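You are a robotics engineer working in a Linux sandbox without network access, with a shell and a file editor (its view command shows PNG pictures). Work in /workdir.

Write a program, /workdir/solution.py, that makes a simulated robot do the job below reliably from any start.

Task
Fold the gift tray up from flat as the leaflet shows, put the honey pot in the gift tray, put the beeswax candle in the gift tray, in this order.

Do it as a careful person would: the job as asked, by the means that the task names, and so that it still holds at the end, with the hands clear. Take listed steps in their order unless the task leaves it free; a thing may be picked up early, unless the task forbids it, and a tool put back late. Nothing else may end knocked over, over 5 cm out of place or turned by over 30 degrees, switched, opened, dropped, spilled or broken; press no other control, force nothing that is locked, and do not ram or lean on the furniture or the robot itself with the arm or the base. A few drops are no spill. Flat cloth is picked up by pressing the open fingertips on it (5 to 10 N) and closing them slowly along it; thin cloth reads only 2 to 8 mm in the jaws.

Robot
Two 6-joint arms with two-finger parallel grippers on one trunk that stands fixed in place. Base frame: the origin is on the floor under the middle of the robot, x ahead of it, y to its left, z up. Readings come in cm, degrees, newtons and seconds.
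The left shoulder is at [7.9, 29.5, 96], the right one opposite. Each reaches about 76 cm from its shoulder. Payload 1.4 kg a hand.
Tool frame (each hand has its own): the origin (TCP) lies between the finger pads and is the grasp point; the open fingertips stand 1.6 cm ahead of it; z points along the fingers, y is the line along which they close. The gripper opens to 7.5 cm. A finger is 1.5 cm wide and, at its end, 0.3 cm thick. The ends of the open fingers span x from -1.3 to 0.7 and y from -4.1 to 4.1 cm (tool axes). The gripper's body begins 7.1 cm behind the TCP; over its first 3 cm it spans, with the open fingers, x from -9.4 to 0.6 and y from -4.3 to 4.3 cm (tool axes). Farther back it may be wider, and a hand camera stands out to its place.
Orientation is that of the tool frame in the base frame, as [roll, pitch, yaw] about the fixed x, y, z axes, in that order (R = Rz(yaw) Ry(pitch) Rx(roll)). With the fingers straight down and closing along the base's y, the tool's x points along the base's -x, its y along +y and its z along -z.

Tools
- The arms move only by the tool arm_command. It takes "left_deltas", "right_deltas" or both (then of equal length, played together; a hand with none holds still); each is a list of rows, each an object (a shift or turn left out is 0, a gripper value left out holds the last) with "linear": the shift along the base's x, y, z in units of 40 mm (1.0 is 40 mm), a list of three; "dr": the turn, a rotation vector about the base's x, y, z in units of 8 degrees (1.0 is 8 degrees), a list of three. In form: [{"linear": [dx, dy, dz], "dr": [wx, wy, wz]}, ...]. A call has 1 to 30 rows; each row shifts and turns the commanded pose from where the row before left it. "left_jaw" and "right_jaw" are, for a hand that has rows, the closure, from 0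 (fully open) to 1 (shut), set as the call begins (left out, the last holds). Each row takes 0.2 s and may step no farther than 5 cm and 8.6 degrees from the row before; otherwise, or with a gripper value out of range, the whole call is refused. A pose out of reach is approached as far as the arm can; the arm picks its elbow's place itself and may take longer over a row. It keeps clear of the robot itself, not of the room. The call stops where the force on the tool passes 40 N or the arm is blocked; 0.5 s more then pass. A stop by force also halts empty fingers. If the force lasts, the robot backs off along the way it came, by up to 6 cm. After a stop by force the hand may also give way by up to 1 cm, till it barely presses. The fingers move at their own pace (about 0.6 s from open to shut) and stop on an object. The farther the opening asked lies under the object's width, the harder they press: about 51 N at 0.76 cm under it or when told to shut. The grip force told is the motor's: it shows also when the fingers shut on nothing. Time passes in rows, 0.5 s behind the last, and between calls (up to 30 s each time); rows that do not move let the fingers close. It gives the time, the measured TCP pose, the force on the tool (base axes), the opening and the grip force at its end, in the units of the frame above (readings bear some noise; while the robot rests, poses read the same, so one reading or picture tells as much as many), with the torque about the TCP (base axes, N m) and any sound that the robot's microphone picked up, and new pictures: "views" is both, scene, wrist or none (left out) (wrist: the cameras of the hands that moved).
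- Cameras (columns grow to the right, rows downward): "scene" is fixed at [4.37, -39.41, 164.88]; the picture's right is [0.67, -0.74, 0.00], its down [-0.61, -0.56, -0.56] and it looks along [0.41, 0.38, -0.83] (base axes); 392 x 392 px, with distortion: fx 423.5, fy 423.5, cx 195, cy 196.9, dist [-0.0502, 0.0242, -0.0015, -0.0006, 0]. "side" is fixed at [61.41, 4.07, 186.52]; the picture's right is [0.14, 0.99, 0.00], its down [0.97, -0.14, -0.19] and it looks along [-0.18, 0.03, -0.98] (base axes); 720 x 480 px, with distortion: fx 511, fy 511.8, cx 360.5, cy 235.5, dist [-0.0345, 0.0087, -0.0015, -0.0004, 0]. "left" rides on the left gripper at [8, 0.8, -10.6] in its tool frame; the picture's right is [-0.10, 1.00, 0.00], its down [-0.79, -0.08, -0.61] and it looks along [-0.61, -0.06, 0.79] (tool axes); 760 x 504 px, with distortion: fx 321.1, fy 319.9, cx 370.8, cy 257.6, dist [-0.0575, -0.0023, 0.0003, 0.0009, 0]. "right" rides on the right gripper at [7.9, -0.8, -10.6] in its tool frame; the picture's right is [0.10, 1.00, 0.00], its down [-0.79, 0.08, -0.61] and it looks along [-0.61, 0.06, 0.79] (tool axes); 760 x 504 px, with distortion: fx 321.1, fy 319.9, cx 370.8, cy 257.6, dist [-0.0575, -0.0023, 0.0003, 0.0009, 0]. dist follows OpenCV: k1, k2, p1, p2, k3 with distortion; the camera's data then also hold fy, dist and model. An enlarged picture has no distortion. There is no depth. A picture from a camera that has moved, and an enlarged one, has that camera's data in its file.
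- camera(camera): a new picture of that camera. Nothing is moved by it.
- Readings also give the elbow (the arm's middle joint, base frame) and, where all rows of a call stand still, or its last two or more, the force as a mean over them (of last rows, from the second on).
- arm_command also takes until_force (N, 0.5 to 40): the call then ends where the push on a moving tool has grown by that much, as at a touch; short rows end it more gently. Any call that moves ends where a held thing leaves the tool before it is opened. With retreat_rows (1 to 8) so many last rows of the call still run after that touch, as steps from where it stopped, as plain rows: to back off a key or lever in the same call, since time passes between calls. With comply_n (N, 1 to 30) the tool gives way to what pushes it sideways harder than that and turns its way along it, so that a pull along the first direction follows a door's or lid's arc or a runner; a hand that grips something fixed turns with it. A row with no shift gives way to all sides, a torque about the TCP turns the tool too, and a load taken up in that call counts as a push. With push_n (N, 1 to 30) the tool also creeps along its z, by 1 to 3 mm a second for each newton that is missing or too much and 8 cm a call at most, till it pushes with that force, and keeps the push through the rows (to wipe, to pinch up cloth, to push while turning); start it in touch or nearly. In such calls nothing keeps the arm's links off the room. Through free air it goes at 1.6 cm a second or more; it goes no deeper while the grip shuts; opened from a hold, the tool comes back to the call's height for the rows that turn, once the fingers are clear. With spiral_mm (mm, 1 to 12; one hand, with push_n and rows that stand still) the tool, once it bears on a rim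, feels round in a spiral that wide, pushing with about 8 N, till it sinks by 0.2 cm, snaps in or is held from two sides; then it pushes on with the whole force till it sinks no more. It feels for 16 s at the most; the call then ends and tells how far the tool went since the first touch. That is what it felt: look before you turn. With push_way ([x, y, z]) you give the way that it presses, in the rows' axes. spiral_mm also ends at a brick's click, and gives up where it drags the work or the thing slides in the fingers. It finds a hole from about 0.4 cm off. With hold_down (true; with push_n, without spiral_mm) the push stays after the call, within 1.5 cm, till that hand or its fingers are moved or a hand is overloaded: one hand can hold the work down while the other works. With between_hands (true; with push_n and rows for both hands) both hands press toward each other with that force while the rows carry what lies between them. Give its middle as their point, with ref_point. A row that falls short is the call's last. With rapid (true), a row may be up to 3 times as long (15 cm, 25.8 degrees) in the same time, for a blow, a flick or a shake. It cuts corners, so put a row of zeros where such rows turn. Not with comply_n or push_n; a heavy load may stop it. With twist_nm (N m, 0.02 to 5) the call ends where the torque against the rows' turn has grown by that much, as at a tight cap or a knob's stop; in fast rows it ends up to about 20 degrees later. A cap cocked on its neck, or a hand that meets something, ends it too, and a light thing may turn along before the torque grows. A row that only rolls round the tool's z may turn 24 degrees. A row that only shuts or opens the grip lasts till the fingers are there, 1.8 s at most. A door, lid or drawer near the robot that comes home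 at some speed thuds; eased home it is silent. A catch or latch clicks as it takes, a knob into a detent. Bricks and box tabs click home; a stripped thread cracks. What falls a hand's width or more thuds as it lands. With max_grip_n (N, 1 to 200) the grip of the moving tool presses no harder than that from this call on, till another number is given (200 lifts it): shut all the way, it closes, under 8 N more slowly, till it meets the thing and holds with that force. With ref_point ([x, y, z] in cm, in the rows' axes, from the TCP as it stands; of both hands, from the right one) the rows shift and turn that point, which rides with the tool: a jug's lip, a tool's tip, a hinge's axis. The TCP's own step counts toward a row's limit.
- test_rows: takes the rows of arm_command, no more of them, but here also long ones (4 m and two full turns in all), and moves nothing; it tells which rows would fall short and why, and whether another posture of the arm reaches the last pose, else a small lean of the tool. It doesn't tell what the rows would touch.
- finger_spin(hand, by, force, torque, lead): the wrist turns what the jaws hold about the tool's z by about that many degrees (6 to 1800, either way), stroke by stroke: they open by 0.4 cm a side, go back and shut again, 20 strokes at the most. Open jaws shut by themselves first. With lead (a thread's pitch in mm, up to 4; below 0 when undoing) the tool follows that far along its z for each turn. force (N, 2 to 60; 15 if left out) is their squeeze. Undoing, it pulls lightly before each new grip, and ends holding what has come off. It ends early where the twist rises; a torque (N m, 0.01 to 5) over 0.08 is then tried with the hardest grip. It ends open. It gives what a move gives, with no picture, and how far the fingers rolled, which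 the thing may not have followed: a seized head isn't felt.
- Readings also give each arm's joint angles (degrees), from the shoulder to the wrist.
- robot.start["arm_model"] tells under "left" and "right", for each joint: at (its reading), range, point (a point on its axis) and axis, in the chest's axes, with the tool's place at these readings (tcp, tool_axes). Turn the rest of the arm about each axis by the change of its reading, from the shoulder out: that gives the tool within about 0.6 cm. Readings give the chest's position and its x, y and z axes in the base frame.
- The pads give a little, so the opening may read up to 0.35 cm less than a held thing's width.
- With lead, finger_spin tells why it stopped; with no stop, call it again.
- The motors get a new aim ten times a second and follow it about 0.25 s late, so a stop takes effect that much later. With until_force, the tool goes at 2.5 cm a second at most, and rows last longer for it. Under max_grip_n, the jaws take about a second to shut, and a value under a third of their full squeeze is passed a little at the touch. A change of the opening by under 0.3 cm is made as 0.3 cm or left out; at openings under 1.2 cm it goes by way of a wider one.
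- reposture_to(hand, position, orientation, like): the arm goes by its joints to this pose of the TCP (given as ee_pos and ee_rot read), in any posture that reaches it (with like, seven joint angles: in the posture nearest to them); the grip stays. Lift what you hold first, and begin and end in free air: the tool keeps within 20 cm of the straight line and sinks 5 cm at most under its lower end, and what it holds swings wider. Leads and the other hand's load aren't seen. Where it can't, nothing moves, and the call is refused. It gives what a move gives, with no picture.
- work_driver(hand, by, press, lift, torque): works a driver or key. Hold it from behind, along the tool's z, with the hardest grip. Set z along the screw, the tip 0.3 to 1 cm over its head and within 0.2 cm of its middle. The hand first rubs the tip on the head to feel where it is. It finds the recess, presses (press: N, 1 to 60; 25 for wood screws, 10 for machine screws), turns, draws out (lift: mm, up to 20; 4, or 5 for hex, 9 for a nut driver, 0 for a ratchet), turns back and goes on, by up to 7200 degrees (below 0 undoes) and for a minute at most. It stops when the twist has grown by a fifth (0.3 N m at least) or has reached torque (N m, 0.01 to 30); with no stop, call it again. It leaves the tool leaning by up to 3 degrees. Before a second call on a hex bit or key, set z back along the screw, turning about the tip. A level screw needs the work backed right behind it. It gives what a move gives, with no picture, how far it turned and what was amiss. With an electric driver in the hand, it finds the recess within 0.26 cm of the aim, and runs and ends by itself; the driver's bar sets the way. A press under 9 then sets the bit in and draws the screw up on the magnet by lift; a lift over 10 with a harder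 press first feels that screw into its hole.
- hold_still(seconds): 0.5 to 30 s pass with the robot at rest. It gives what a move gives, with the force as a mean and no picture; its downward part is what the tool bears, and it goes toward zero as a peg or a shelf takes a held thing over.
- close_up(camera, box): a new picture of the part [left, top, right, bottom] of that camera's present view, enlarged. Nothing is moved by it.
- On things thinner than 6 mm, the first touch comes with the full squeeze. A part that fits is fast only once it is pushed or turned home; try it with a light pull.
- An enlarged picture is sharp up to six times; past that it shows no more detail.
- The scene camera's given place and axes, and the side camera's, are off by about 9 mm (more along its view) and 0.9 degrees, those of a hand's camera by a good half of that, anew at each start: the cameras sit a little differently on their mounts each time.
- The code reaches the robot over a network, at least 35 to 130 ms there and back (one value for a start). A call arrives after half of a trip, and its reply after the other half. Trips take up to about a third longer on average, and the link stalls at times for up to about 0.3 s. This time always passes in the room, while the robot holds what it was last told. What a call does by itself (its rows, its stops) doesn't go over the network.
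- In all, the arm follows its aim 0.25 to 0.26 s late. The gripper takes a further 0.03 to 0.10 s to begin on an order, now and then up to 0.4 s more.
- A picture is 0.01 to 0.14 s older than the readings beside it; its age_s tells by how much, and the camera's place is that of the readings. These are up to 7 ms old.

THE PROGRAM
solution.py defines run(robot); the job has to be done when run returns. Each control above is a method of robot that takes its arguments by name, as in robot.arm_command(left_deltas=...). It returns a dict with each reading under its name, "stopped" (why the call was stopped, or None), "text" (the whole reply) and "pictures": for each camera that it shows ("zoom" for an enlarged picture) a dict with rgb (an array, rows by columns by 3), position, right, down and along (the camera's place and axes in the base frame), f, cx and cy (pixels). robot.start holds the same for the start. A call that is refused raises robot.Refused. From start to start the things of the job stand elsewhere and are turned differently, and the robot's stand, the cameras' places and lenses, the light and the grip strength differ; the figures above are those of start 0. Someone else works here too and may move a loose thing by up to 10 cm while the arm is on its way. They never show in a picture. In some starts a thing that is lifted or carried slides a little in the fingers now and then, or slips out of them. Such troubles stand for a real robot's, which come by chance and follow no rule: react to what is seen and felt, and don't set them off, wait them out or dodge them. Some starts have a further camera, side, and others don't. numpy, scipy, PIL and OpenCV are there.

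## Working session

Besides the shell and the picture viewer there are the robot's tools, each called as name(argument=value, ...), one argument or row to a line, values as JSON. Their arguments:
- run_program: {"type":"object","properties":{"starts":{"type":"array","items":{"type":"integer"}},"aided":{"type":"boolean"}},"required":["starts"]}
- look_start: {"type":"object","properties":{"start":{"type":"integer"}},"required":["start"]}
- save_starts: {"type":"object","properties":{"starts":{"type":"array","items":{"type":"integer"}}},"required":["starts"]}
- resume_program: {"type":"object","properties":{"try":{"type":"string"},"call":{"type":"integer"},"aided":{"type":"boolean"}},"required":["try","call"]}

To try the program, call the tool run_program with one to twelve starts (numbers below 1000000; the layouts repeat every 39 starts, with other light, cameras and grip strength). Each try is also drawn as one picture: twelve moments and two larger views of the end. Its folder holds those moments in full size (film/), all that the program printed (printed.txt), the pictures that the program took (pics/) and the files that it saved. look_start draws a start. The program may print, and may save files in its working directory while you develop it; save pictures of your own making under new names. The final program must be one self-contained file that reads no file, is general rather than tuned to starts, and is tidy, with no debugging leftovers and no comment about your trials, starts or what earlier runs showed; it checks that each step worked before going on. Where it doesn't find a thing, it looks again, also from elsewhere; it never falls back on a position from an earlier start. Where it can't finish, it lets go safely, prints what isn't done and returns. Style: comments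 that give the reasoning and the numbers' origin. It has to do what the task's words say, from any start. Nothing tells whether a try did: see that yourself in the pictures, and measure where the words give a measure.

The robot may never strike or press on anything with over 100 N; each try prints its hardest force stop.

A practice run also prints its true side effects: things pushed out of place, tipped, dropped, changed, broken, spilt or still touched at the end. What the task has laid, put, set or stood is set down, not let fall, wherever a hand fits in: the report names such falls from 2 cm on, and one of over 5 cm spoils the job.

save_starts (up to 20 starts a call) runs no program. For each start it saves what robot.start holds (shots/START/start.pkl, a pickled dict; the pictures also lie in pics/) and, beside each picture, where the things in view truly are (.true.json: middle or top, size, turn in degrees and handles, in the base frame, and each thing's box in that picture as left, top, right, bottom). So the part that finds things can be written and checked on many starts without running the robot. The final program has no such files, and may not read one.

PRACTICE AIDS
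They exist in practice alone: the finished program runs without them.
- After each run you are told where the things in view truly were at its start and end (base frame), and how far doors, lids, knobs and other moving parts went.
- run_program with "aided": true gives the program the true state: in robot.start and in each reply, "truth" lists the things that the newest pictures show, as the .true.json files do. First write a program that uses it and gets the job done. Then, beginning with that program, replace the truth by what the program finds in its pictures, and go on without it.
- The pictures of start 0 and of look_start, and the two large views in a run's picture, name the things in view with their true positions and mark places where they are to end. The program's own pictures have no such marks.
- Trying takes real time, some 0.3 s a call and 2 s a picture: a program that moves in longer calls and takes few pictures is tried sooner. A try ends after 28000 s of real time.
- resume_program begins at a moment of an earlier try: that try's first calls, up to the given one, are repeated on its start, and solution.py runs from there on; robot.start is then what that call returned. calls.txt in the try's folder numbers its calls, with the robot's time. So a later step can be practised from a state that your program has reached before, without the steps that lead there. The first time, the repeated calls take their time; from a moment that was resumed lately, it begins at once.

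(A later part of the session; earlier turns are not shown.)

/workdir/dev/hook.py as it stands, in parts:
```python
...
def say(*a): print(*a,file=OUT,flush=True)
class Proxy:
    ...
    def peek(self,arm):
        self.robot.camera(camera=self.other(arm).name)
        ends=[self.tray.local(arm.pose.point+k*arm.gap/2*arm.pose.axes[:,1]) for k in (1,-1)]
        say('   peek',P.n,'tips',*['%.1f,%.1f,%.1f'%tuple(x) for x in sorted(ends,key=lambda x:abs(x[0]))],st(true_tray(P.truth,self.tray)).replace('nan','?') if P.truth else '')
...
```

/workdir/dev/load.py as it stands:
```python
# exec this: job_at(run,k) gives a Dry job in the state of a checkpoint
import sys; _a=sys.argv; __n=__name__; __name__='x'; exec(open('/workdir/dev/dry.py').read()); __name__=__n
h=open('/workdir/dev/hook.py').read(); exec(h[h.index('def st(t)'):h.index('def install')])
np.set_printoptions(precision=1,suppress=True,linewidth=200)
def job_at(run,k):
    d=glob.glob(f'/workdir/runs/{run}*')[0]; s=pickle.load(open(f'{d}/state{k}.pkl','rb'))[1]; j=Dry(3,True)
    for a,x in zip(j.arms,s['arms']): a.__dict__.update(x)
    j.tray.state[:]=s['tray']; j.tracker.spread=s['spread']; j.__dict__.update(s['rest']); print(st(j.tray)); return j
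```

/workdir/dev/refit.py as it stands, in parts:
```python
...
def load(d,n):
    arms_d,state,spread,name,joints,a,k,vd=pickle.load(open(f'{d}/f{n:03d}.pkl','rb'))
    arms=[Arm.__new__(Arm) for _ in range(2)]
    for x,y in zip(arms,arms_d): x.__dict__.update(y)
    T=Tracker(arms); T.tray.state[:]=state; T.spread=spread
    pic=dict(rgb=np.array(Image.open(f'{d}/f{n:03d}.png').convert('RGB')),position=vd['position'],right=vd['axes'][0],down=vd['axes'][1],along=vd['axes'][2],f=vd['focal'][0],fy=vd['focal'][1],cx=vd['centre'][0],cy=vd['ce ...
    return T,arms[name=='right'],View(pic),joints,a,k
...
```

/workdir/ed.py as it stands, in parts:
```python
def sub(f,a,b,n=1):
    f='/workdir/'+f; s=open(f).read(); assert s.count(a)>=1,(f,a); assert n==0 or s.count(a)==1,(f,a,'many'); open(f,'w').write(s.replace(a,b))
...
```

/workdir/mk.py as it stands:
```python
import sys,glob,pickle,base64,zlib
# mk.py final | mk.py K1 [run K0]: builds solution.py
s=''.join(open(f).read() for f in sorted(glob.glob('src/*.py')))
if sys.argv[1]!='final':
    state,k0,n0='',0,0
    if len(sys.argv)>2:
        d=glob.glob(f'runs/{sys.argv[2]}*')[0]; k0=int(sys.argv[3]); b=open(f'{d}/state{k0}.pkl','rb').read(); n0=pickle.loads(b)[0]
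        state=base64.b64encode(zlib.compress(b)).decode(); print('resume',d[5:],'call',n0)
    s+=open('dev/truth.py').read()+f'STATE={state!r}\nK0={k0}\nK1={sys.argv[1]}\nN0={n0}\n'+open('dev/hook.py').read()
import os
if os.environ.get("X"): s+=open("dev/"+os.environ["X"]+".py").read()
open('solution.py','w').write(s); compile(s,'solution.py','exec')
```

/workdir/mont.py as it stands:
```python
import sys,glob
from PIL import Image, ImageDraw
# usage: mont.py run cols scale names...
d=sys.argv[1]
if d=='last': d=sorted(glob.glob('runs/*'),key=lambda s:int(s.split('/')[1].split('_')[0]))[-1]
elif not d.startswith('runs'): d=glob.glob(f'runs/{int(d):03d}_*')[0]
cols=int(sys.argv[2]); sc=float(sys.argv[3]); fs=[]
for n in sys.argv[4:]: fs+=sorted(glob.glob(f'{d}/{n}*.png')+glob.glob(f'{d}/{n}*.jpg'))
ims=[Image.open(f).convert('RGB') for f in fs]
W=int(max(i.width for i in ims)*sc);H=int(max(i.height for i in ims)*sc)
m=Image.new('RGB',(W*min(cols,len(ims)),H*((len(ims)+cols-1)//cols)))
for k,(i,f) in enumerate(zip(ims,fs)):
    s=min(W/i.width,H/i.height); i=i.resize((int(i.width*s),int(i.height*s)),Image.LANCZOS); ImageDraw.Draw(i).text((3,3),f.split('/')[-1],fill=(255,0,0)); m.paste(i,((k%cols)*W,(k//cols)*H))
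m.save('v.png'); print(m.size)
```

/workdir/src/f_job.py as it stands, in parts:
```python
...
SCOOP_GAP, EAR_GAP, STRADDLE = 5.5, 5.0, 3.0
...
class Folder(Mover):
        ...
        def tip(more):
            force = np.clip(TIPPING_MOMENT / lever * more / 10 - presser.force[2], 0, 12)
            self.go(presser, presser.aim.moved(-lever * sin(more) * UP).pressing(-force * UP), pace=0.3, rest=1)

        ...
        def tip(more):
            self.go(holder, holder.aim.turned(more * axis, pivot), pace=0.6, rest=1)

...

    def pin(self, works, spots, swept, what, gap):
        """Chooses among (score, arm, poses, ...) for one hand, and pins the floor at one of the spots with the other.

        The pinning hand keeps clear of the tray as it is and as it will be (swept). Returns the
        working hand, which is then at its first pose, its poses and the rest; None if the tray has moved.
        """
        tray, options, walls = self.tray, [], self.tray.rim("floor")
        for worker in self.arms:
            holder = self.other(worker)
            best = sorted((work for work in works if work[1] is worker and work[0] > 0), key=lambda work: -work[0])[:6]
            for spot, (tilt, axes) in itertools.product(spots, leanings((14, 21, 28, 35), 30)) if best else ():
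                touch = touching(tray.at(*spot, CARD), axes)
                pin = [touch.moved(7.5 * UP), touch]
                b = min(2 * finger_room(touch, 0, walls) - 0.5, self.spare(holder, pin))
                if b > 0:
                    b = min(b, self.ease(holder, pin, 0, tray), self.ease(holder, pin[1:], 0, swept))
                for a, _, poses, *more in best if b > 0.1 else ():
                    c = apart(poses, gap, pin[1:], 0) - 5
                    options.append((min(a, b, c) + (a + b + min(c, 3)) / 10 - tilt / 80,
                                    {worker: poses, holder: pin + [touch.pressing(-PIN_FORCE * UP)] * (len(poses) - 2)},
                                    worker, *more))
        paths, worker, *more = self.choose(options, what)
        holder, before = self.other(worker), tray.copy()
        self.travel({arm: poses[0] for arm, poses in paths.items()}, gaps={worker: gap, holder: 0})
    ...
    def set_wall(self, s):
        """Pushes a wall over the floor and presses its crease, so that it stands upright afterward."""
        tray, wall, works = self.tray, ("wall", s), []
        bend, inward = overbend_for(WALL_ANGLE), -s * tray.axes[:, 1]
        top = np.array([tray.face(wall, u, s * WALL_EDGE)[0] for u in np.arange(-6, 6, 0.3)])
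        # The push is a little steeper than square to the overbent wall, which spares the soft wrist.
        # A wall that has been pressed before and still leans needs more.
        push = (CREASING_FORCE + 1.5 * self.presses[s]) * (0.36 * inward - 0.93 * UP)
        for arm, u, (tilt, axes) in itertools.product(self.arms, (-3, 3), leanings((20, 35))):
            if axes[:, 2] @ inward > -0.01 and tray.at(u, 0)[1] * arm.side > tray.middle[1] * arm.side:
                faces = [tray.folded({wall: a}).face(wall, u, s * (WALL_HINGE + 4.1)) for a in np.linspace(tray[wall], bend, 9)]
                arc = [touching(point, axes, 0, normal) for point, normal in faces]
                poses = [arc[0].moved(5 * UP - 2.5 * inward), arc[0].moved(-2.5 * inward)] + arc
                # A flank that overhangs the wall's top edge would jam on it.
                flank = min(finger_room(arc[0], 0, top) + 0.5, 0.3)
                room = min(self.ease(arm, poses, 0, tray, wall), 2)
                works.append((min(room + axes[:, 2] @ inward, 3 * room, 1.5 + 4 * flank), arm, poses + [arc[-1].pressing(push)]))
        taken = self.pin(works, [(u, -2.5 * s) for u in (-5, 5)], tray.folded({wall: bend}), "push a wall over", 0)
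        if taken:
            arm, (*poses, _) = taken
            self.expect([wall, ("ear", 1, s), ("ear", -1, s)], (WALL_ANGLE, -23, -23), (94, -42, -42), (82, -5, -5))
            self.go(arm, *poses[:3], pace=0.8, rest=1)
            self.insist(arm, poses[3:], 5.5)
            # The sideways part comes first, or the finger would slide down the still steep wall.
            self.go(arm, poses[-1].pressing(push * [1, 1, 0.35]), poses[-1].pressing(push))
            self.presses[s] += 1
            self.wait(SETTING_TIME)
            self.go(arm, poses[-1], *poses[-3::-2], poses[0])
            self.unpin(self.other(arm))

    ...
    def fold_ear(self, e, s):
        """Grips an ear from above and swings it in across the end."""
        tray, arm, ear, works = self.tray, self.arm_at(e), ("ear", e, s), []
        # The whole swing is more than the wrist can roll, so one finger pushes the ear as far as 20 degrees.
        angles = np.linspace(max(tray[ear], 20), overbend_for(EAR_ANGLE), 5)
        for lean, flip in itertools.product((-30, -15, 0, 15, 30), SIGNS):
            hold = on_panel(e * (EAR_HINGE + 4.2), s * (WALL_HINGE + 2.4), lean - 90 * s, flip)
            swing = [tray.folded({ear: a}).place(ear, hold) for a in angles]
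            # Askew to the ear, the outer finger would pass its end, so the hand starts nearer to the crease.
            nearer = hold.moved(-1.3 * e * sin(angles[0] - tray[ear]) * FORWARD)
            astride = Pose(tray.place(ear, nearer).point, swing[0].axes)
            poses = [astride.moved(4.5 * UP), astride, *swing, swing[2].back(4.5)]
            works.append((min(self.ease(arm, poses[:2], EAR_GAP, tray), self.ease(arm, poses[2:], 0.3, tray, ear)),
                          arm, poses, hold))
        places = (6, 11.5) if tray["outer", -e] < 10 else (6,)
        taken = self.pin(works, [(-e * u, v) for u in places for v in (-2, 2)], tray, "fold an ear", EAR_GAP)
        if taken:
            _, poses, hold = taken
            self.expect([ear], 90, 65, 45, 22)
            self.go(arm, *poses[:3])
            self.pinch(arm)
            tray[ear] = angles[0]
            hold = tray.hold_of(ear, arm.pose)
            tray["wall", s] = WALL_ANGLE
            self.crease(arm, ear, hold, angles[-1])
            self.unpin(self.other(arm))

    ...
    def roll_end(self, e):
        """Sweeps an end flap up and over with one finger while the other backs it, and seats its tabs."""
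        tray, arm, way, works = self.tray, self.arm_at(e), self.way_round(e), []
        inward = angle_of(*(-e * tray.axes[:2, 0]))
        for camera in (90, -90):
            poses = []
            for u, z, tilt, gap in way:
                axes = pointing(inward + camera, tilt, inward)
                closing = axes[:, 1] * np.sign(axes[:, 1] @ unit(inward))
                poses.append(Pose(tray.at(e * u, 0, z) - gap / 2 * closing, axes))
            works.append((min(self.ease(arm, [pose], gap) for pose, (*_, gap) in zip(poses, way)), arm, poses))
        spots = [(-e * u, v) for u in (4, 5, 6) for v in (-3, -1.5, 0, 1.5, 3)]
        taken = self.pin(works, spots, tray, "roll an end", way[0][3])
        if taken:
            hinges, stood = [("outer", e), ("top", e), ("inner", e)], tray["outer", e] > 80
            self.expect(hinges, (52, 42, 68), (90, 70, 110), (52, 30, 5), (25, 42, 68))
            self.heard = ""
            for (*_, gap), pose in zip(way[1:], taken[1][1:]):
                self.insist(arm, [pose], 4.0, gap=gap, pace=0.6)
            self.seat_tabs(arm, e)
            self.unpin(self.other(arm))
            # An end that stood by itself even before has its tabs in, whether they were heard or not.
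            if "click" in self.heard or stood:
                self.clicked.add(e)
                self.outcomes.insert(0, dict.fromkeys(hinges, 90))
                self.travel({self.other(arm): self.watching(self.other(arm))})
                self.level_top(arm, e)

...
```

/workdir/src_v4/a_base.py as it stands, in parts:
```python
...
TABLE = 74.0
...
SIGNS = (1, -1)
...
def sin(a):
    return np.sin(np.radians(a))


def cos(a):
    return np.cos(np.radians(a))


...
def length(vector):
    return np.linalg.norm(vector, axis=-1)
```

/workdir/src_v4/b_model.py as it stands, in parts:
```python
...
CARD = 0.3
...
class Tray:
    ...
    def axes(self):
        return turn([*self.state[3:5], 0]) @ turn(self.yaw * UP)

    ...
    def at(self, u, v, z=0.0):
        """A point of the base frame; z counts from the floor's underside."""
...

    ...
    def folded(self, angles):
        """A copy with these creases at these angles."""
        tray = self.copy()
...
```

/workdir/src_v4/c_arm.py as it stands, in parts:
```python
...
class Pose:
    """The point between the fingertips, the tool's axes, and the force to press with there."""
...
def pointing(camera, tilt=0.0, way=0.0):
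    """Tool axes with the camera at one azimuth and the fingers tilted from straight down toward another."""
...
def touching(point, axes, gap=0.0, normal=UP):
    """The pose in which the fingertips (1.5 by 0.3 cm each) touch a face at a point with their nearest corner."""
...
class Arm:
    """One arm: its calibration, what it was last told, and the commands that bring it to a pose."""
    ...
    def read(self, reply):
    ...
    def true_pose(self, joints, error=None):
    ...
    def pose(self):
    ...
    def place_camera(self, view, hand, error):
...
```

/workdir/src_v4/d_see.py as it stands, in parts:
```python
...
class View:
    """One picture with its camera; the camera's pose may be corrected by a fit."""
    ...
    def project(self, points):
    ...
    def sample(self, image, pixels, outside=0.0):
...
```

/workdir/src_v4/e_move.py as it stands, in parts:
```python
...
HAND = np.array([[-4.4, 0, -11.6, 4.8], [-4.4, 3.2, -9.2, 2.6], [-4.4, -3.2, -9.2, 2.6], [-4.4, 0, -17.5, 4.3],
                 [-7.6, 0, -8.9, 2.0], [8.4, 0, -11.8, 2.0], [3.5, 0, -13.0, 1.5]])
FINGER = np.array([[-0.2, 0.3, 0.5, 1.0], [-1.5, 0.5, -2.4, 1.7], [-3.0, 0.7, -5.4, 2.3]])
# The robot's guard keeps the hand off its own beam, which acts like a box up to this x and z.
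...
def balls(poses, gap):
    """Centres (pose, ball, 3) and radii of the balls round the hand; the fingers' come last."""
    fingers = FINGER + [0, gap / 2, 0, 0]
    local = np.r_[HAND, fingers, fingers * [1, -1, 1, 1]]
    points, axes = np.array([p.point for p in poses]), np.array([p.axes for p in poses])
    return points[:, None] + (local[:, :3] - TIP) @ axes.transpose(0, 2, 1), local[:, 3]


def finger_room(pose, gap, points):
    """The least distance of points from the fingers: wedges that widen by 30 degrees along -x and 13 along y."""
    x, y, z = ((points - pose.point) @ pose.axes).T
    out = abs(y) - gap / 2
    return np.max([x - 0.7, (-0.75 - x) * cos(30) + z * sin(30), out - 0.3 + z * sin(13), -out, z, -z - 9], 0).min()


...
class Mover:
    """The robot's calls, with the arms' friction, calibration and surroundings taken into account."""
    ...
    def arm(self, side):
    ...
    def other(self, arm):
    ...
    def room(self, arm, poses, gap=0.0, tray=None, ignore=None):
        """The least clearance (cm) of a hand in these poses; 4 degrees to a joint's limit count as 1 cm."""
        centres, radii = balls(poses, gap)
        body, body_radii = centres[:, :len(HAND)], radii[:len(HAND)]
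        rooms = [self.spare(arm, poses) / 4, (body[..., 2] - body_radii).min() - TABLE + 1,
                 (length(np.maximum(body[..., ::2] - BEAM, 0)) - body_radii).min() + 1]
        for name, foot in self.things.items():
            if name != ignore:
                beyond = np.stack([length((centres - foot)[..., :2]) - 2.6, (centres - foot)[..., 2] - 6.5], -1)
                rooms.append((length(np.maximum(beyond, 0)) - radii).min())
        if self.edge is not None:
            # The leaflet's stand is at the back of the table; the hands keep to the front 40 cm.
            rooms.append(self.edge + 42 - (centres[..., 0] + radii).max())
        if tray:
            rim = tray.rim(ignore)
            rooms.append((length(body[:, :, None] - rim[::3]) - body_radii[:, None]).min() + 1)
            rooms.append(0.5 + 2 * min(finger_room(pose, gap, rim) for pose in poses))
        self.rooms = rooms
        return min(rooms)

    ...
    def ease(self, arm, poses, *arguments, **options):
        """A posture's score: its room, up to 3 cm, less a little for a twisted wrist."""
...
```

```bash
cd /workdir && cat > dev/peekins.py <<'E'

_nudge=Mover.nudge
def nudge(self,arm,pose,**k):
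    _nudge(self,arm,pose,**k); self.peek(arm); o=self.other(arm); say('   other',o.pose.point-[0,0,74],self.robot.last.get(o.name+'_force'),self.robot.last.get(arm.name+'_force'))
Mover.nudge=nudge
E
X=peekins python3 mk.py 9 062_start22 8; sed -n '/=== step 9 /,/=== step 10 /p' runs/062_start30/out.txt | cut -c1-160 | head -22
```

```text
resume 062_start22 call 147
=== step 9 call 160 t250
>>> set_wall [-1]
   choose push a wall over 2778 best 2.5 took 2.5 [] l cam180 tilt35 way-90 r cam136 tilt14 way90
162 t255 pin:1500 l 48.4,3.2,8.4 off -0.2,0.0,-0.1 1° gap 0.0
162 t255 pin:1500 r 34.3,-4.3,8.0 off -0.3,0.1,-0.3 1° gap 0.0
164 fit72 l ok 96/108 m4 (37.1,-0.1,0.0) y89.6 W87/58 E-18/-18/3/1 O-1/1/0/0/0/0
164 fit73 r ok 175/194 m7 (37.1,-0.0,0.0) y89.6 W87/58 E-18/-18/2/1 O0/1/0/0/0/0
165 t257 press:896 r 34.3,-4.3,1.3 off -0.1,0.1,-0.2 0° gap 0.0
166 t262 press:901 r 34.4,-4.4,0.5 off -0.2,-0.1,-0.1 1° gap 0.0 F [  0.   0. -11.]
167 fit74 l ok 83/96 m1 (37.1,-0.1,0.0) y89.6 W87/58 E-18/-18/3/1 O0/1/0/0/0/0
168 t265 set_wall:1533 l 45.8,3.1,3.4 off -0.1,0.3,-0.6 1° gap 0.0
169 t266 insist:917 l 45.1,3.1,3.8 off 0.3,0.1,-0.4 0° gap 0.0 F [ 0. -0.  1.]
170 t267 insist:917 l 44.3,3.1,4.0 off 0.4,0.0,-0.3 0° gap 0.0 F [-0. -1.  1.]
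171 t268 insist:917 l 43.5,2.8,4.3 off 0.3,0.2,-0.3 0° gap 0.0 F [-1. -1.  2.]
172 t269 insist:917 l 42.6,2.7,4.4 off 0.7,0.1,0.0 1° gap 0.0 F [-1. -1.  2.]
173 t270 insist:917 l 41.9,2.7,4.1 off 0.8,-0.3,0.5 2° gap 0.0 F [-2. -1.  2.]
174 t271 insist:917 l 41.1,2.7,3.7 off 0.5,-0.3,0.5 1° gap 0.0 F [-3. -0.  1.]
175 t272 insist:917 l 40.5,2.7,3.2 off 0.3,-0.3,0.6 1° gap 0.0 F [-4. -0.  1.]
176 t273 insist:917 l 40.0,2.7,2.5 off 0.3,-0.3,0.8 1° gap 0.0 F [-4.  0.  0.]
177 t277 set_wall:1536 l 40.0,2.7,2.5 off -0.2,0.3,-0.5 2° gap 0.0 F [ -6.   0. -17.]
179 t286 set_wall:1539 l 48.3,3.1,8.4 off 0.1,-0.2,0.3 0° gap 0.0
180 t288 unpin:1510 r 34.3,-4.4,7.9 off 0.2,0.3,-0.1 1° gap 0.0
```

resume_program(
  try="062_start22",
  call=147,
  aided=true,
)

```text
start 22: the program ran to its end; ended at 282 s after 31 calls; force stops 0; side effects: none; picture: runs/063_start22/film.png
truly, at the start (base frame, cm): gift tray middle [36.8, 7.5, 74.1], turned -69.0 degrees; honey pot middle [43.9, 33.1, 77.2], turned -82.0 degrees; gift tray inside top [37.1, 7.7, 74.3], turned -69.0 degrees; beeswax candle middle [45.3, -28.9, 76.7], turned -82.0 degrees; gift tray left inner wall middle [30.5, 23.8, 74.1], turned to -0.0 degrees (shut 90.0, open 0.0); gift tray left wall top middle [31.5, 21.0, 74.1], turned to -0.0 degrees (shut 90.0, open 0.0); gift tray left outer wall middle [32.6, 18.3, 74.1], turned to 0.0 degrees (shut 90.0, open 0.0); gift tray left back ear middle [40.4, 20.7, 74.1], turned to 0.0 degrees (shut 90.0, open 0.0); gift tray left front ear middle [25.2, 14.8, 74.1], turned to -0.0 degrees (shut 90.0, open 0.0); gift tray right inner wall middle [43.1, -8.7, 74.1], turned to -0.0 degrees (shut 90.0, open 0.0); gift tray right front ear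 middle [33.1, -5.6, 74.1], turned to -0.0 degrees (shut 90.0, open 0.0)
truly, at the end (base frame, cm): gift tray middle [32.7, 0.6, 74.1], turned 67.0 degrees; honey pot middle [43.9, 33.1, 77.2], turned -82.0 degrees; gift tray inside top [32.4, 0.8, 74.3], turned 67.0 degrees; beeswax candle middle [45.3, -28.9, 76.7], turned -82.0 degrees; gift tray left front ear middle [34.6, -12.1, 76.5], turned to 0.6 degrees (shut 90.0, open 0.0); gift tray right back ear middle [30.4, 13.0, 76.7], turned to -37.1 degrees (shut 90.0, open 0.0); gift tray right wall top middle [38.4, 13.9, 74.2], turned to 0.6 degrees (shut 90.0, open 0.0); gift tray right front ear middle [43.2, 8.1, 76.4], turned to -1.3 degrees (shut 90.0, open 0.0); gift tray right outer wall middle [37.2, 11.2, 74.2], turned to 0.3 degrees (shut 90.0, open 0.0); gift tray right inner wall middle [39.6, 16.6, 74.2], turned to 0.3 degrees (shut 90.0, open 0.0); gift tray left wall top middle [27.1, -12.7, 74.2], turned to 0.1 degrees (shut 90.0, open 0.0); gift tray left outer wall middle [28.2, -10.0, 74.2], turned to 0.1 degrees (shut 90.0, open 0.0); gift tray front wall middle [39.0, -2.0, 76.6], turned to 65.4 degrees (shut 90.0, open 0.0); gift tray left inner wall middle [25.9, -15.4, 74.2], turned to -0.1 degrees (shut 90.0, open 0.0); gift tray back wall middle [27.6, 2.8, 76.8], turned to 92.2 degrees (shut 90.0, open 0.0); gift tray left back ear middle [22.2, -6.2, 76.7], turned to -37.0 degrees (shut 90.0, open 0.0)
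truly, parts that move: gift tray left inner wall turns from 90 (shut) to 0 (open) degrees: -0 at the start, -0.1 to -0 on the way, -0.1 at the end; gift tray left wall top turns from 90 (shut) to 0 (open) degrees: -0 at the start, -0 to 0.2 on the way, 0.1 at the end; gift tray left outer wall turns from 90 (shut) to 0 (open) degrees: 0 at the start, -4.4 to 1.1 on the way, 0.1 at the end; gift tray left back ear turns from 90 (shut) to 0 (open) degrees: 0 at the start, -70.2 to 0.5 on the way, -37 at the end; gift tray left front ear turns from 90 (shut) to 0 (open) degrees: -0 at the start, -0 to 0.8 on the way, 0.6 at the end; gift tray right inner wall turns from 90 (shut) to 0 (open) degrees: -0 at the start, -0 to 0.4 on the way, 0.3 at the end; gift tray right front ear turns from 90 (shut) to 0 (open) degrees: -0 at the start, -12.7 to 1.5 on the way, -1.3 at the end; gift tray back wall turns from 90 (shut) to 0 (open) degrees: -0 at the start, -0 to 158.4 on the way, 92.2 at the end
reached step 9
```

```bash
cd /workdir; grep -v "fit" runs/063_start22/out.txt | cut -c1-170 | sed -E 's/ O[-0-9/?]+//' | head -40; ls runs/063_start22 | grep "^p" | tr '\n' ' '
```

```text
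=== step 8 call 147 t240
>>> set_wall [-1]
   choose push a wall over 2550 best 2.5 took 2.5 [] r cam180 tilt35 way90 l cam-135 tilt14 way-120
149 t244 pin:1500 r 48.6,-3.3,8.4 off -0.4,0.2,-0.1 1° gap 0.0
149 t244 pin:1500 l 34.5,4.4,8.0 off -0.3,0.0,-0.3 1° gap 0.0
152 t246 press:896 l 34.5,4.3,1.3 off -0.2,-0.1,-0.1 0° gap 0.0
153 t250 press:901 l 34.7,4.4,0.5 off 0.1,-0.0,-0.2 1° gap 0.0 F [  0.   0. -11.]
155 t254 set_wall:1533 r 46.1,-3.4,3.4 off -0.2,-0.2,-0.8 1° gap 0.0
156 t255 insist:917 r 45.3,-3.4,3.8 off 0.4,0.1,-0.4 1° gap 0.0 F [0. 0. 1.]
   peek 157 tips -3.2,-8.4,3.4 -3.2,-8.4,3.4 (36.2,0.2,0.0) y89.0 W93/69 E-37/-37/1/1
   other [34.81  4.4   0.33] None None
158 t256 insist:917 r 44.5,-3.4,4.0 off 0.2,0.1,-0.3 1° gap 0.0 F [-0.  0.  2.]
   peek 159 tips -3.2,-7.4,3.7 -3.2,-7.4,3.7 (36.2,0.2,0.0) y89.0 W93/80 E-37/-37/1/1
   other [34.81  4.4   0.33] None None
160 t258 insist:917 r 43.7,-3.1,4.3 off 0.7,-0.2,-0.5 1° gap 0.0 F [-1.  0.  2.]
   peek 161 tips -3.1,-7.0,3.8 -3.1,-7.0,3.8 (36.2,0.2,0.0) y89.0 W93/84 E-37/-37/-4/1
   other [34.81  4.4   0.33] None None
162 t259 insist:917 r 42.9,-2.9,4.4 off 1.0,-0.5,-0.5 2° gap 0.0 F [-1.  0.  3.]
   peek 163 tips -3.2,-6.6,3.9 -3.2,-6.6,3.9 (36.1,0.2,0.1) y88.0 W93/87 E-37/-37/-11/1
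   other [34.74  4.44  0.37] None None
164 t260 insist:917 r 42.1,-2.9,4.1 off 0.8,-0.6,-0.2 1° gap 0.0 F [-3.  1.  3.]
   peek 165 tips -3.3,-5.6,3.9 -3.3,-5.6,3.9 (35.6,0.3,0.0) y86.0 W93/90 E-37/-37/-12/1
   other [34.49  4.62  0.34] None None
166 t262 insist:917 r 41.4,-2.9,3.7 off 0.8,0.1,0.5 2° gap 0.0 F [-4.  2.  4.]
   peek 167 tips -2.6,-4.9,4.2 -2.6,-4.9,4.2 (35.3,0.3,0.0) y83.0 W93/93 E-37/-37/-13/1
   other [34.36  4.72  0.36] None None
168 t263 insist:917 r 40.8,-2.9,3.2 off 0.7,0.3,0.7 2° gap 0.0 F [-5.  1.  3.]
   peek 169 tips -2.5,-4.2,3.9 -2.5,-4.2,3.9 (34.9,0.4,0.0) y81.0 W92/96 E-37/-37/-12/1
   other [34.27  4.85  0.35] None None
170 t264 insist:917 r 40.3,-2.9,2.5 off -0.2,0.1,0.4 1° gap 0.0 F [-5.  1.  2.]
   peek 171 tips -2.7,-2.8,2.9 -2.7,-2.8,2.9 (34.2,0.4,0.0) y77.0 W92/108 E-37/-37/-2/1
   other [34.08  4.98  0.37] None None
172 t268 set_wall:1536 r 40.3,-2.9,2.5 off -2.0,-2.3,-2.6 8° gap 0.0 F [ -6.   0. -17.]
174 t277 set_wall:1539 r 48.6,-3.4,8.4 off -0.0,0.1,0.1 1° gap 0.0
175 t279 unpin:1510 l 33.7,5.2,7.9 off 0.2,-0.0,-0.2 0° gap 0.0
176 t281 review:1187 l 36.4,14.0,20.6 off 0.0,0.0,-0.2 1° gap 0.0
176 t281 review:1187 r 36.4,-14.2,20.6 off -0.2,0.2,-0.1 0° gap 0.0
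   notice h [45.  33.7] T[43.9, 33.1, 77.2] b [ 46.9 -29.3] T[45.3, -28.9, 76.7] 0.0s
<<< (33.9,0.5,-0.0) y67.2 W91/64 E-35/-34/-2/-1 | T (32.7,0.6,0.0) y67.0 W92/65 E-37/-37/-1/1 O0/1/0/0/0/0 edge 24.1
=== step 9 call 178 t281
p147_right.png p150_left.png p151_right.png p154_right.png p157_left.png p159_left.png p161_left.png p163_left.png p165_left.png p167_left.png p169_left.png p171_left.png p177_left.png p178_right.png pics printed.txt 
```

```bash
cd /workdir && grep peek runs/063_start22/out.txt | cut -c1-170 | sed -E 's/.*y8/y8/'; python3 mont.py runs/063_start22 2 0.8 p159 p163 p167 p171
```

```text
y89.0 W93/69 E-37/-37/1/1 O0/1/0/0/0/0
y89.0 W93/80 E-37/-37/1/1 O0/1/0/0/0/0
y89.0 W93/84 E-37/-37/-4/1 O0/1/0/0/0/0
y88.0 W93/87 E-37/-37/-11/1 O0/1/0/0/0/0
y86.0 W93/90 E-37/-37/-12/1 O0/1/0/0/0/0
y83.0 W93/93 E-37/-37/-13/1 O0/1/0/0/0/0
y81.0 W92/96 E-37/-37/-12/1 O0/1/0/0/0/0
   peek 171 tips -2.7,-2.8,2.9 -2.7,-2.8,2.9 (34.2,0.4,0.0) y77.0 W92/108 E-37/-37/-2/1 O0/1/0/0/0/0
(1216, 806)
```

View /workdir/v.png

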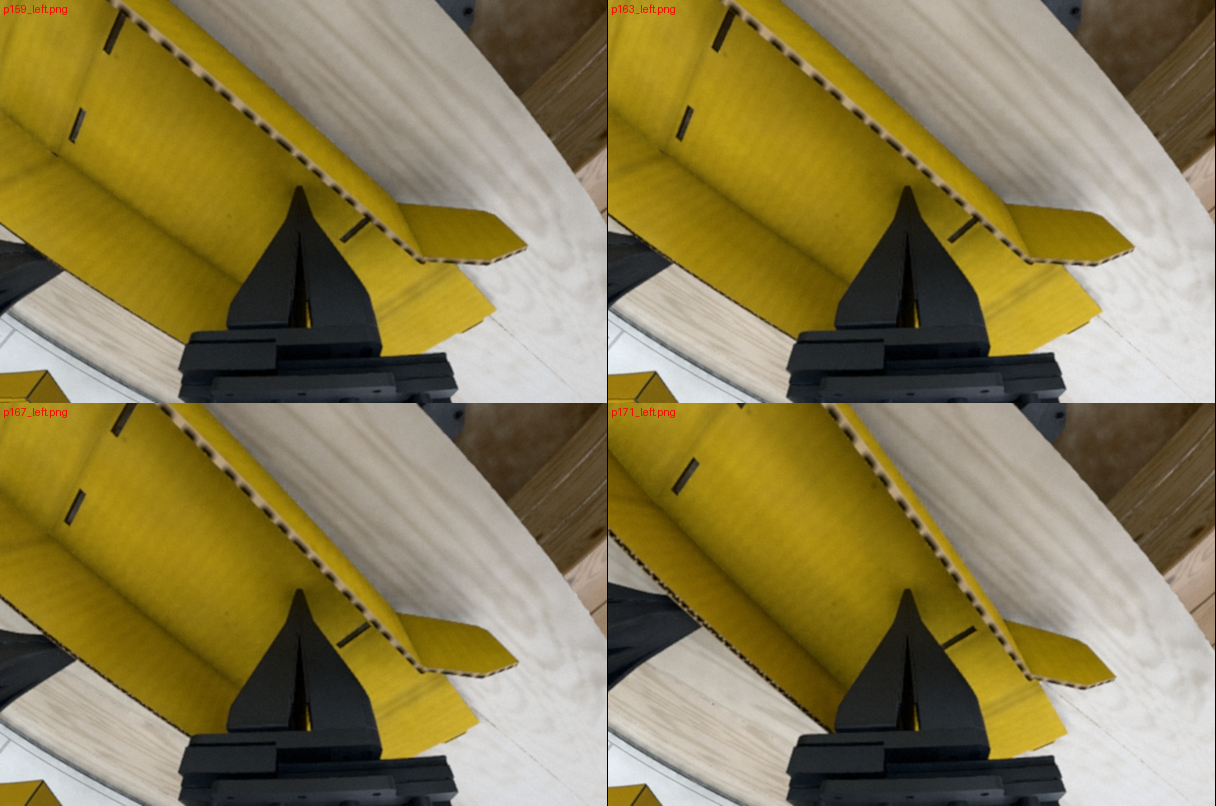

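```bash
cd /workdir && cat > /tmp/t.py <<'E'
exec(open('/workdir/dev/load.py').read())
j=job_at('062_start22',8); t=j.tray; h=j.arms[0]
for cam,tilt,way in ((-135,14,-120),(-135,14,-90),(-135,14,-30),(180,21,-90),(-135,0,0),(180,0,0),(180,14,-90)):
  touch=touching(t.at(5,2.5,CARD),pointing(cam,tilt,way))
  for a in (58,75,90,110,150):
    j.room(h,[touch],0,t.folded({('wall',-1):a})); print(cam,tilt,way,a,np.array(j.rooms[-2:]),end=' | ')
  print()
  rim=t.folded({('wall',-1):87}).rim(); L=(rim-touch.point)@touch.axes
  # distance to the stated body box
  d=length(np.maximum(np.maximum(np.array([-9.4,-4.3,-11.8])-L,L-np.array([0.6,4.3,-8.8])),0)); k=d.argmin(); print('   box',d[k].round(1),L[k])
E
python3 /tmp/t.py
```

```text
(37.4,0.0,0.0) y89.5 W91/58 E-34/-34/1/0 O-1/2/2/-1/2/0
-135 14 -120 58 [5.6 3.2] | -135 14 -120 75 [4.4 3.2] | -135 14 -120 90 [3.6 3.2] | -135 14 -120 110 [3.4 3.1] | -135 14 -120 150 [5.6 2.4] | 
   box 1.9 [-9.7 -1.7 -7. ]
-135 14 -90 58 [5.  2.6] | -135 14 -90 75 [5.  2.6] | -135 14 -90 90 [4.6 2.6] | -135 14 -90 110 [4.1 2.6] | -135 14 -90 150 [5.  2.6] | 
   box 2.8 [-10.1  -2.2  -6.2]
-135 14 -30 58 [4.7 1.9] | -135 14 -30 75 [4.7 1.9] | -135 14 -30 90 [4.7 1.9] | -135 14 -30 110 [4.7 1.9] | -135 14 -30 150 [4.7 1.9] | 
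   box 2.7 [-0.3  3.6 -6.1]
180 21 -90 58 [5.9 5.1] | 180 21 -90 75 [4.7 5.1] | 180 21 -90 90 [4.2 5.1] | 180 21 -90 110 [3.6 4.4] | 180 21 -90 150 [5.4 2.1] | 
   box 2.1 [-8.4  4.4 -6.7]
-135 0 0 58 [5.5 2.9] | -135 0 0 75 [5.5 2.9] | -135 0 0 90 [4.8 2.9] | -135 0 0 110 [4.6 2.9] | -135 0 0 150 [5.5 2.8] | 
   box 3.6 [ 0.2  4.  -5.2]
180 0 0 58 [6.2 5.1] | 180 0 0 75 [5.  5.1] | 180 0 0 90 [4.6 5.1] | 180 0 0 110 [4.8 5.1] | 180 0 0 150 [6.9 2.8] | 
   box 3.6 [-8.4 -4.1 -5.2]
180 14 -90 58 [5.9 5.1] | 180 14 -90 75 [4.7 5.1] | 180 14 -90 90 [4.2 5.1] | 180 14 -90 110 [4.1 4.6] | 180 14 -90 150 [6.  2.5] | 
   box 2.8 [-8.4  5.2 -6.2]
```

```bash
cd /workdir && python3 mont.py runs/063_start22 2 1.0 p151_right p154_right
```

```text
(1520, 504)
```

View /workdir/v.png

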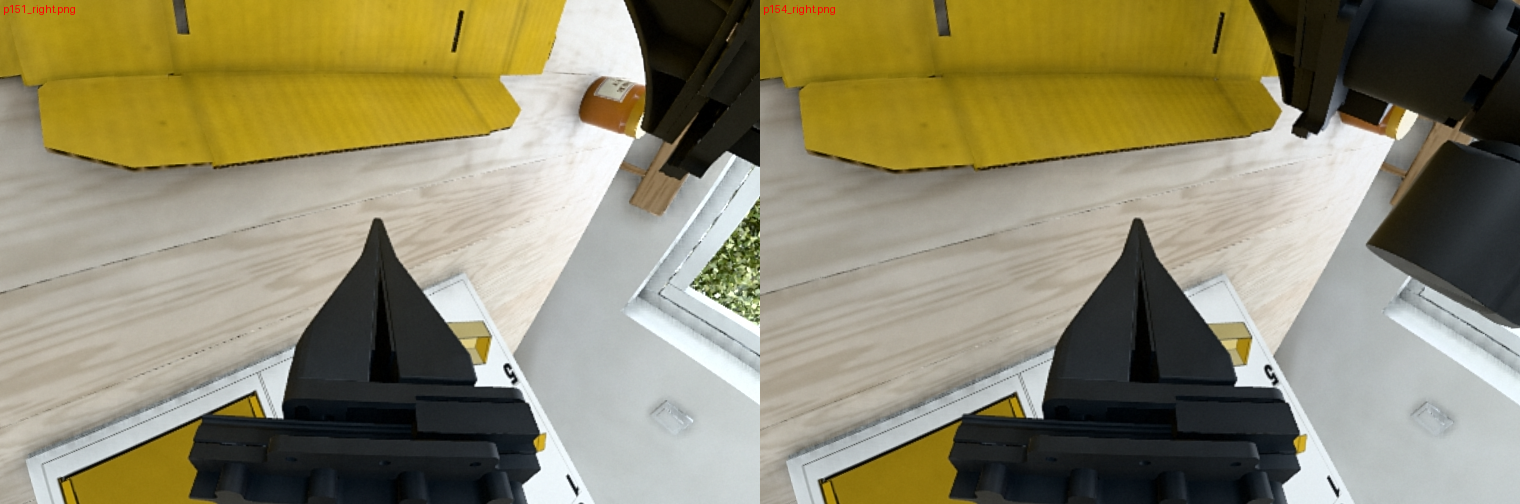

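```bash
cd /workdir && cat > /tmp/t.py <<'E'
exec(open('/workdir/dev/load.py').read())
from PIL import Image
best=[]
for d in sorted(glob.glob('runs/062_start[23]*')):
  for f in sorted(glob.glob(d+'/f*.pkl')):
    A,state,spread,name,joints,a,k,vd=pickle.load(open(f,'rb'))
    arms=[Arm.__new__(Arm) for _ in A]
    for x,y in zip(arms,A): x.__dict__.update(y)
    me=[x for x in arms if x.name==name][0]; o=[x for x in arms if x.name!=name][0]
    v=View.__new__(View); v.__dict__.update(vd); me.place_camera(v,me.true_pose(joints),me.error)
    p=o.pose; pts=np.array([[0,0,0],[-10,0,-8],[0,0,-9]])@p.axes.T+p.point
    px=v.project(pts); ray=pts.mean(0)-v.position
    if (px>[20,10]).all() and (px<[740,230]).all() and ((pts-v.position)@v.axes[2]).min()>3: best.append((abs(ray@p.axes[:,1])/length(ray),length(ray),o.gap,f,v,p))
best.sort(key=lambda b:-b[0]); ims=[]
for c,dist,gap,f,v,p in best[:40:10]:
    print(round(c,2),round(dist),gap,f); im=np.array(Image.open(f[:-3]+'png')); im=(255*(im/255.)**0.5).astype(np.uint8); S=4
    ctr=v.project(p.point+p.axes@[-4,0,-5]).astype(int); im=cv2.resize(im,None,fx=S,fy=S,interpolation=cv2.INTER_CUBIC)
    s=np.sign((v.position-p.point)@p.axes[:,1])
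    for x in range(-10,3,2):
      for z in range(0,-13,-2):
        q=((v.project(p.point+p.axes@[x,s*(gap/2+0.5),z])+0.5)*S).astype(int); cv2.circle(im,tuple(q),3,(255,0,0) if x and z else (0,255,0),-1)
    im=cv2.copyMakeBorder(im,400,400,400,400,0); ims.append(im[ctr[1]*S:ctr[1]*S+800,ctr[0]*S:ctr[0]*S+800])
Image.fromarray(np.vstack([np.hstack(ims[:2]),np.hstack(ims[2:4])])).resize((1200,1200)).save('v.png')
E
python3 /tmp/t.py
```

```text
0.94 49 3.0 runs/062_start27/f053.pkl
0.9 41 0.22 runs/062_start22/f040.pkl
0.87 44 0.21 runs/062_start2/f033.pkl
0.43 51 5.14 runs/062_start36/f206.pkl
```

View /workdir/v.png

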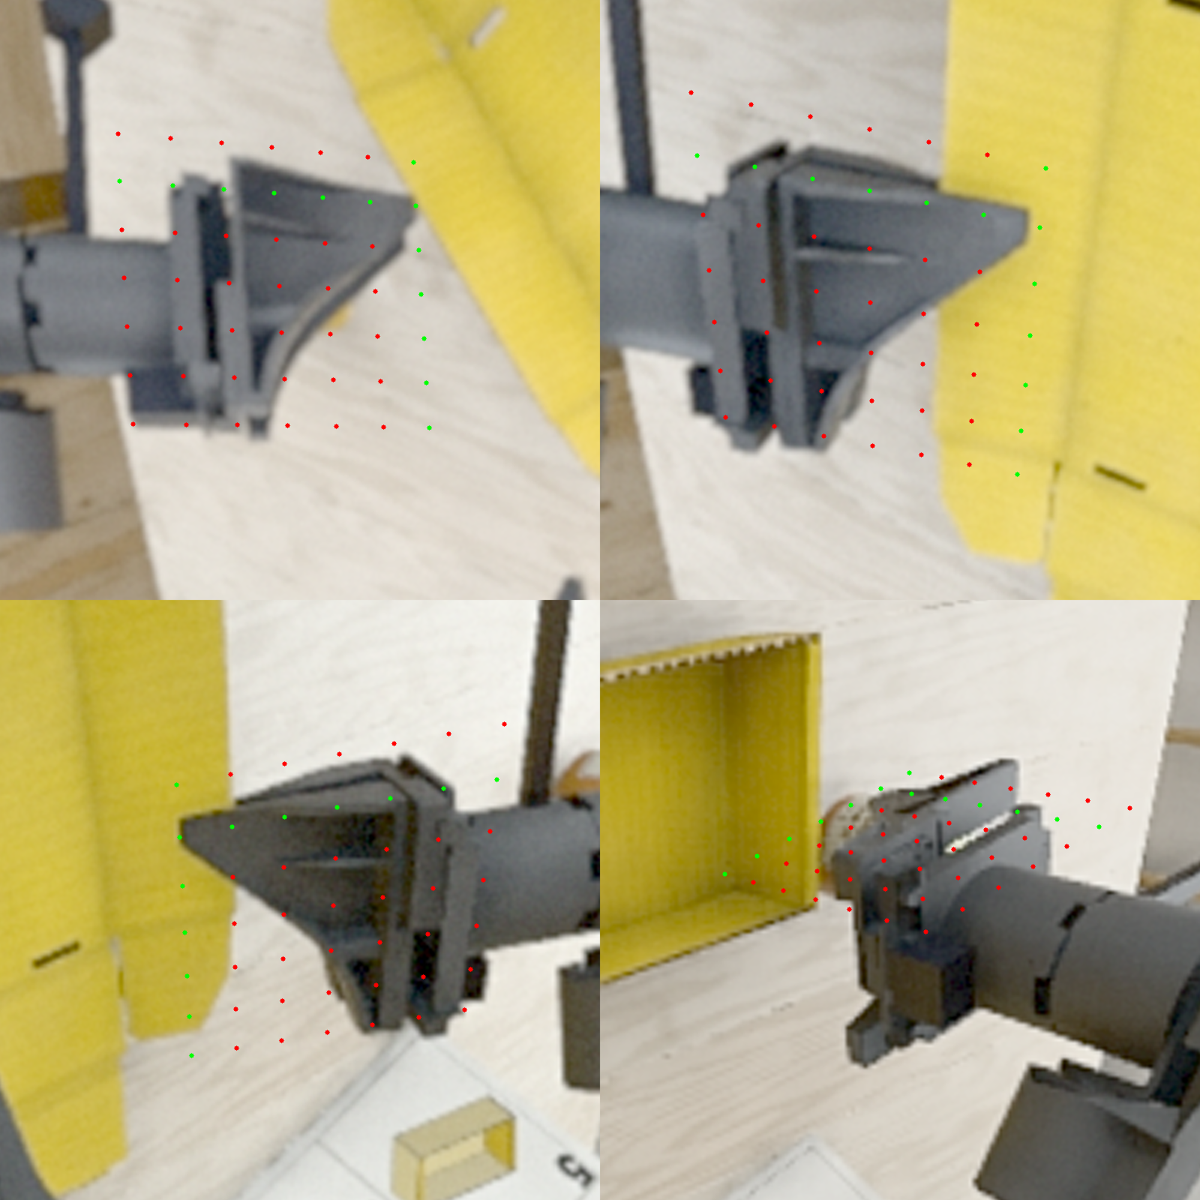

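```bash
cd /workdir && cat > /tmp/t.py <<'E'
exec(open('/workdir/dev/load.py').read())
from PIL import Image
f=sorted(glob.glob('runs/063_start22/f*.pkl'))[2]
A,state,spread,name,joints,a,k,vd=pickle.load(open(f,'rb'))
me=Arm.__new__(Arm); me.__dict__.update([x for x in A if x['name']==name][0])
v=View.__new__(View); v.__dict__.update(vd); me.place_camera(v,Pose(np.zeros(3),np.eye(3)),me.error)
im=np.array(Image.open(f[:-3]+'png')).max(2)
for z in np.arange(-0.25,-8,-0.5):
    ys=np.arange(-4.5,4.5,0.02); px=v.project(np.c_[np.full_like(ys,0.7),ys,np.full_like(ys,z)])
    d=v.sample(im.astype(np.float32),px[None])[0]<75; print(z,ys[d].min().round(2),ys[d].max().round(2),end=' | ') if d.any() else 0
E
python3 /tmp/t.py
```

```text
-0.25 -0.12 0.14 | -0.75 -0.22 0.26 | -1.25 -0.3 0.36 | -1.75 -0.38 0.46 | -2.25 -0.5 0.54 | -2.75 -0.58 0.64 | -3.25 -0.74 0.82 | -3.75 -0.94 1.02 | -4.25 -1.16 1.26 | -4.75 -1.36 1.46 | -5.25 -1.58 1.68 | -5.75 -1.78 1.9 | -6.25 -2.0 2.12 | -6.75 -2.18 2.32 | -7.25 -2.26 2.44 | -7.75 -2.28 3.58 | 
```

```bash
cd /workdir && cat > /tmp/e.py <<'E'
exec(open('/workdir/ed.py').read())
f='src/e_move.py'
sub(f,'''FINGER = np.array([[-0.2, 0.3, 0.5, 1.0], [-1.5, 0.5, -2.4, 1.7], [-3.0, 0.7, -5.4, 2.3]])''',
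'''# Balls round one shut finger: its flared root, then down to its tip.
FINGER = np.array([[-8.7, 0.9, -6.6, 1.7], [-3.0, 0.7, -5.4, 2.3], [-1.5, 0.5, -2.4, 1.7], [-0.2, 0.3, 0.5, 1.0]])''')
sub(f,'''    """The least distance of points from the fingers: wedges that widen by 30 degrees along -x and 13 along y."""
    x, y, z = ((points - pose.point) @ pose.axes).T
    out = abs(y) - gap / 2
    return np.max([x - 0.7, (-0.75 - x) * cos(30) + z * sin(30), out - 0.3 + z * sin(13), -out, z, -z - 9], 0).min()''',
'''    """The least distance of points from the fingers, whose outline is taken from the hands' pictures."""
    x, y, z = ((points - pose.point) @ pose.axes).T
    out = abs(y) - gap / 2
    # Each is a wedge that widens by 13 degrees along y and 38 along -x, and flares to 10.4 cm at its root.
    back = np.minimum((-0.75 - x) * cos(38) + z * sin(38), (-5.6 - x) * cos(70) + (z + 5.1) * sin(70))
    return np.max([x - 0.7, back, -10.4 - x, out - 0.3 + z * sin(13), -out, z, -z - 9], 0).min()''')
sub(f,'''    """Centres (pose, ball, 3) and radii of the balls round the hand; the fingers' come last."""
    fingers = FINGER + [0, gap / 2, 0, 0]
    local = np.r_[HAND, fingers, fingers * [1, -1, 1, 1]]
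''','''    """Centres (pose, ball, 3) and radii of the balls round the hand; the fingers' come last, in pairs."""
    local = np.r_[HAND, [ball * [1, s, 1, 1] for ball in FINGER + [0, gap / 2, 0, 0] for s in SIGNS]]
''')
sub(f,'''(body[..., 2] - body_radii).min() - TABLE + 1,''','''(centres[..., 2] - radii)[:, :len(HAND) + 2].min() - TABLE + 1,''')
f='src/f_job.py'
sub(f,'''    def pin(self, works, spots, swept, what, gap):''','''    def pin(self, works, spots, what, gap, swept=()):''')
sub(f,'''b = min(b, self.ease(holder, pin, 0, tray), self.ease(holder, pin[1:], 0, swept))''','''b = min(b, self.ease(holder, pin, 0, tray), *(self.ease(holder, pin[1:], 0, state) for state in swept))''')
sub(f,'''        taken = self.pin(works, [(u, -2.5 * s) for u in (-5, 5)], tray.folded({wall: bend}), "push a wall over", 0)''',
'''        swept = [tray.folded({wall: a}) for a in np.linspace(75, bend, 6)]
        taken = self.pin(works, [(u, -2.5 * s) for u in (-5, 5)], "push a wall over", 0, swept)''')
sub(f,''', tray, "fold an ear", EAR_GAP)''',''', "fold an ear", EAR_GAP)''')
sub(f,'''spots, tray, "roll an end"''','''spots, "roll an end"''')
E
python3 /tmp/e.py; grep -n "len(HAND)\|FINGER" src/*.py dev/*.py | cut -c1-150; cat dev/dry.py
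```

```text
src/d_see.py:278:    FINGERTIPS = np.array([[0.72, -3.92, 1.55], [0.72, 3.92, 1.55]])
src/d_see.py:316:            return view.project(self.FINGERTIPS).ravel()
src/e_move.py:10:FINGER = np.array([[-8.7, 0.9, -6.6, 1.7], [-3.0, 0.7, -5.4, 2.3], [-1.5, 0.5, -2.4, 1.7], [-0.2, 0.3, 0.5, 1.0]])
src/e_move.py:19:    local = np.r_[HAND, [ball * [1, s, 1, 1] for ball in FINGER + [0, gap / 2, 0, 0] for s in SIGNS]]
src/e_move.py:188:        body, body_radii = centres[:, :len(HAND)], radii[:len(HAND)]
src/e_move.py:189:        rooms = [self.spare(arm, poses) / 4, (centres[..., 2] - radii)[:, :len(HAND) + 2].min() - TABLE + 1,
# dry run of the planning on all layouts: the tray does what the program expects
exec(open('/workdir/dev/tfit.py').read())
import traceback
LAY=np.load('/workdir/layouts.npy')
class Dry(Job):
    def __init__(s,k,verbose):
        class R: start=pickle.load(open(f'/workdir/shots/{k}/start.pkl','rb'))
        Job.__init__(s,R); s.k=k; s.log=[]; s.verbose=verbose; s.rows=0
        _,edge,dx,y,yaw,px,py,cx,cy,*_=LAY[k]; s.edge=edge
        s.tray.state[[0,1,5]]=edge+dx,y,wrap(yaw,180)
        s.things={'honey pot':np.array([edge+px,py,74]),'beeswax candle':np.array([edge+cx,cy,74])}
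        rng=np.random.default_rng(k+SEED)
        for a in s.arms: a.error[6:12]=rng.normal(size=6)*[1,1,1,1.5,1.5,2]*0.8
        s.travel({a:Pose([34,30*a.side,CRUISE+4],pointing(180)) for a in s.arms})
    def call(s,control,**kw):
        for a in s.arms:
            a.measured=a.planned.copy()
            if a.name+'_jaw' in kw: a.gap=max(getattr(s,'ming',0.2),7.5*(1-kw[a.name+'_jaw']))
        s.rows+=max([len(v) for k,v in kw.items() if 'deltas' in k]+[0])+2.5+5*kw.get('seconds',0)
        s.heard+='click'
        return {'stopped':None}
    def look(s,*a,guesses=(),**k):
        s.looks=getattr(s,'looks',0)+len(a)
        if guesses: s.tray.state[:]=guesses[0].state
        return []
    def picture(s,arm): return None,None
    def notice(s,*a,**k): return list(s.things)
    def holds(s,*a): return True
    def peek(s,arm): pass
    def seat_tabs(s,*a):
        s.ming=0.9; Job.seat_tabs(s,*a); s.ming=0.2
    def objection(s,paths,margin=0): return next((a.name+" hand" for a,p in paths.items() if s.spare(a,p)<0.5),"")
    def choose(s,options,what,*a,**k):
        options=list(options); t=time.time()
        r=Job.choose(s,options,what,*a,**k); best=max(o[0] for o in options)
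        s.log.append('%s %.1f'%(what.split()[0],best))
        if s.verbose: print('   ',what,len(options),'%.1f'%best,[x for x in r[1:] if isinstance(x,(tuple,int,float))],*[f'{arm.name[0]} {p[-1].point} cam{angle_of(*p[-1].axes[:2,0]):.0f} tilt{np.degrees(np.arccos(-p[-1].axes[2,2])):.0f} way{angle_of(*p[-1].axes[:2,2]):.0f}' for arm,p in r[0].items()])
        return r
SEED=0
real_contrast=edge_contrast
def edge_contrast(view,state,*spot): return real_contrast(view,state,*spot) if view else 2-abs(state.face(*spot)[0][2]-TABLE-3)
def find_table_edge(*a): return None
if __name__=='__main__':
    k1=int(sys.argv[1]); ks=[int(x) for x in sys.argv[2:]] or range(39)
    for k in ks:
        t=time.time(); j=Dry(k,len(ks)<3)
        try:
            for _ in range(k1):
                step=j.next_step()
                if not step: break
                step[0](*step[1:]); j.review()
            r='ok'
        except Failed as e:
            r='FAILED '+str(e)
            if len(ks)<3: traceback.print_exc()
        print(k,'e%.0f'%j.edge,'(%.0f,%.0f)'%tuple(j.tray.middle[:2]),r,'|',', '.join(j.log),'| %.0fs cpu %.0fs'%(j.rows*0.2,time.time()-t),flush=True)
```

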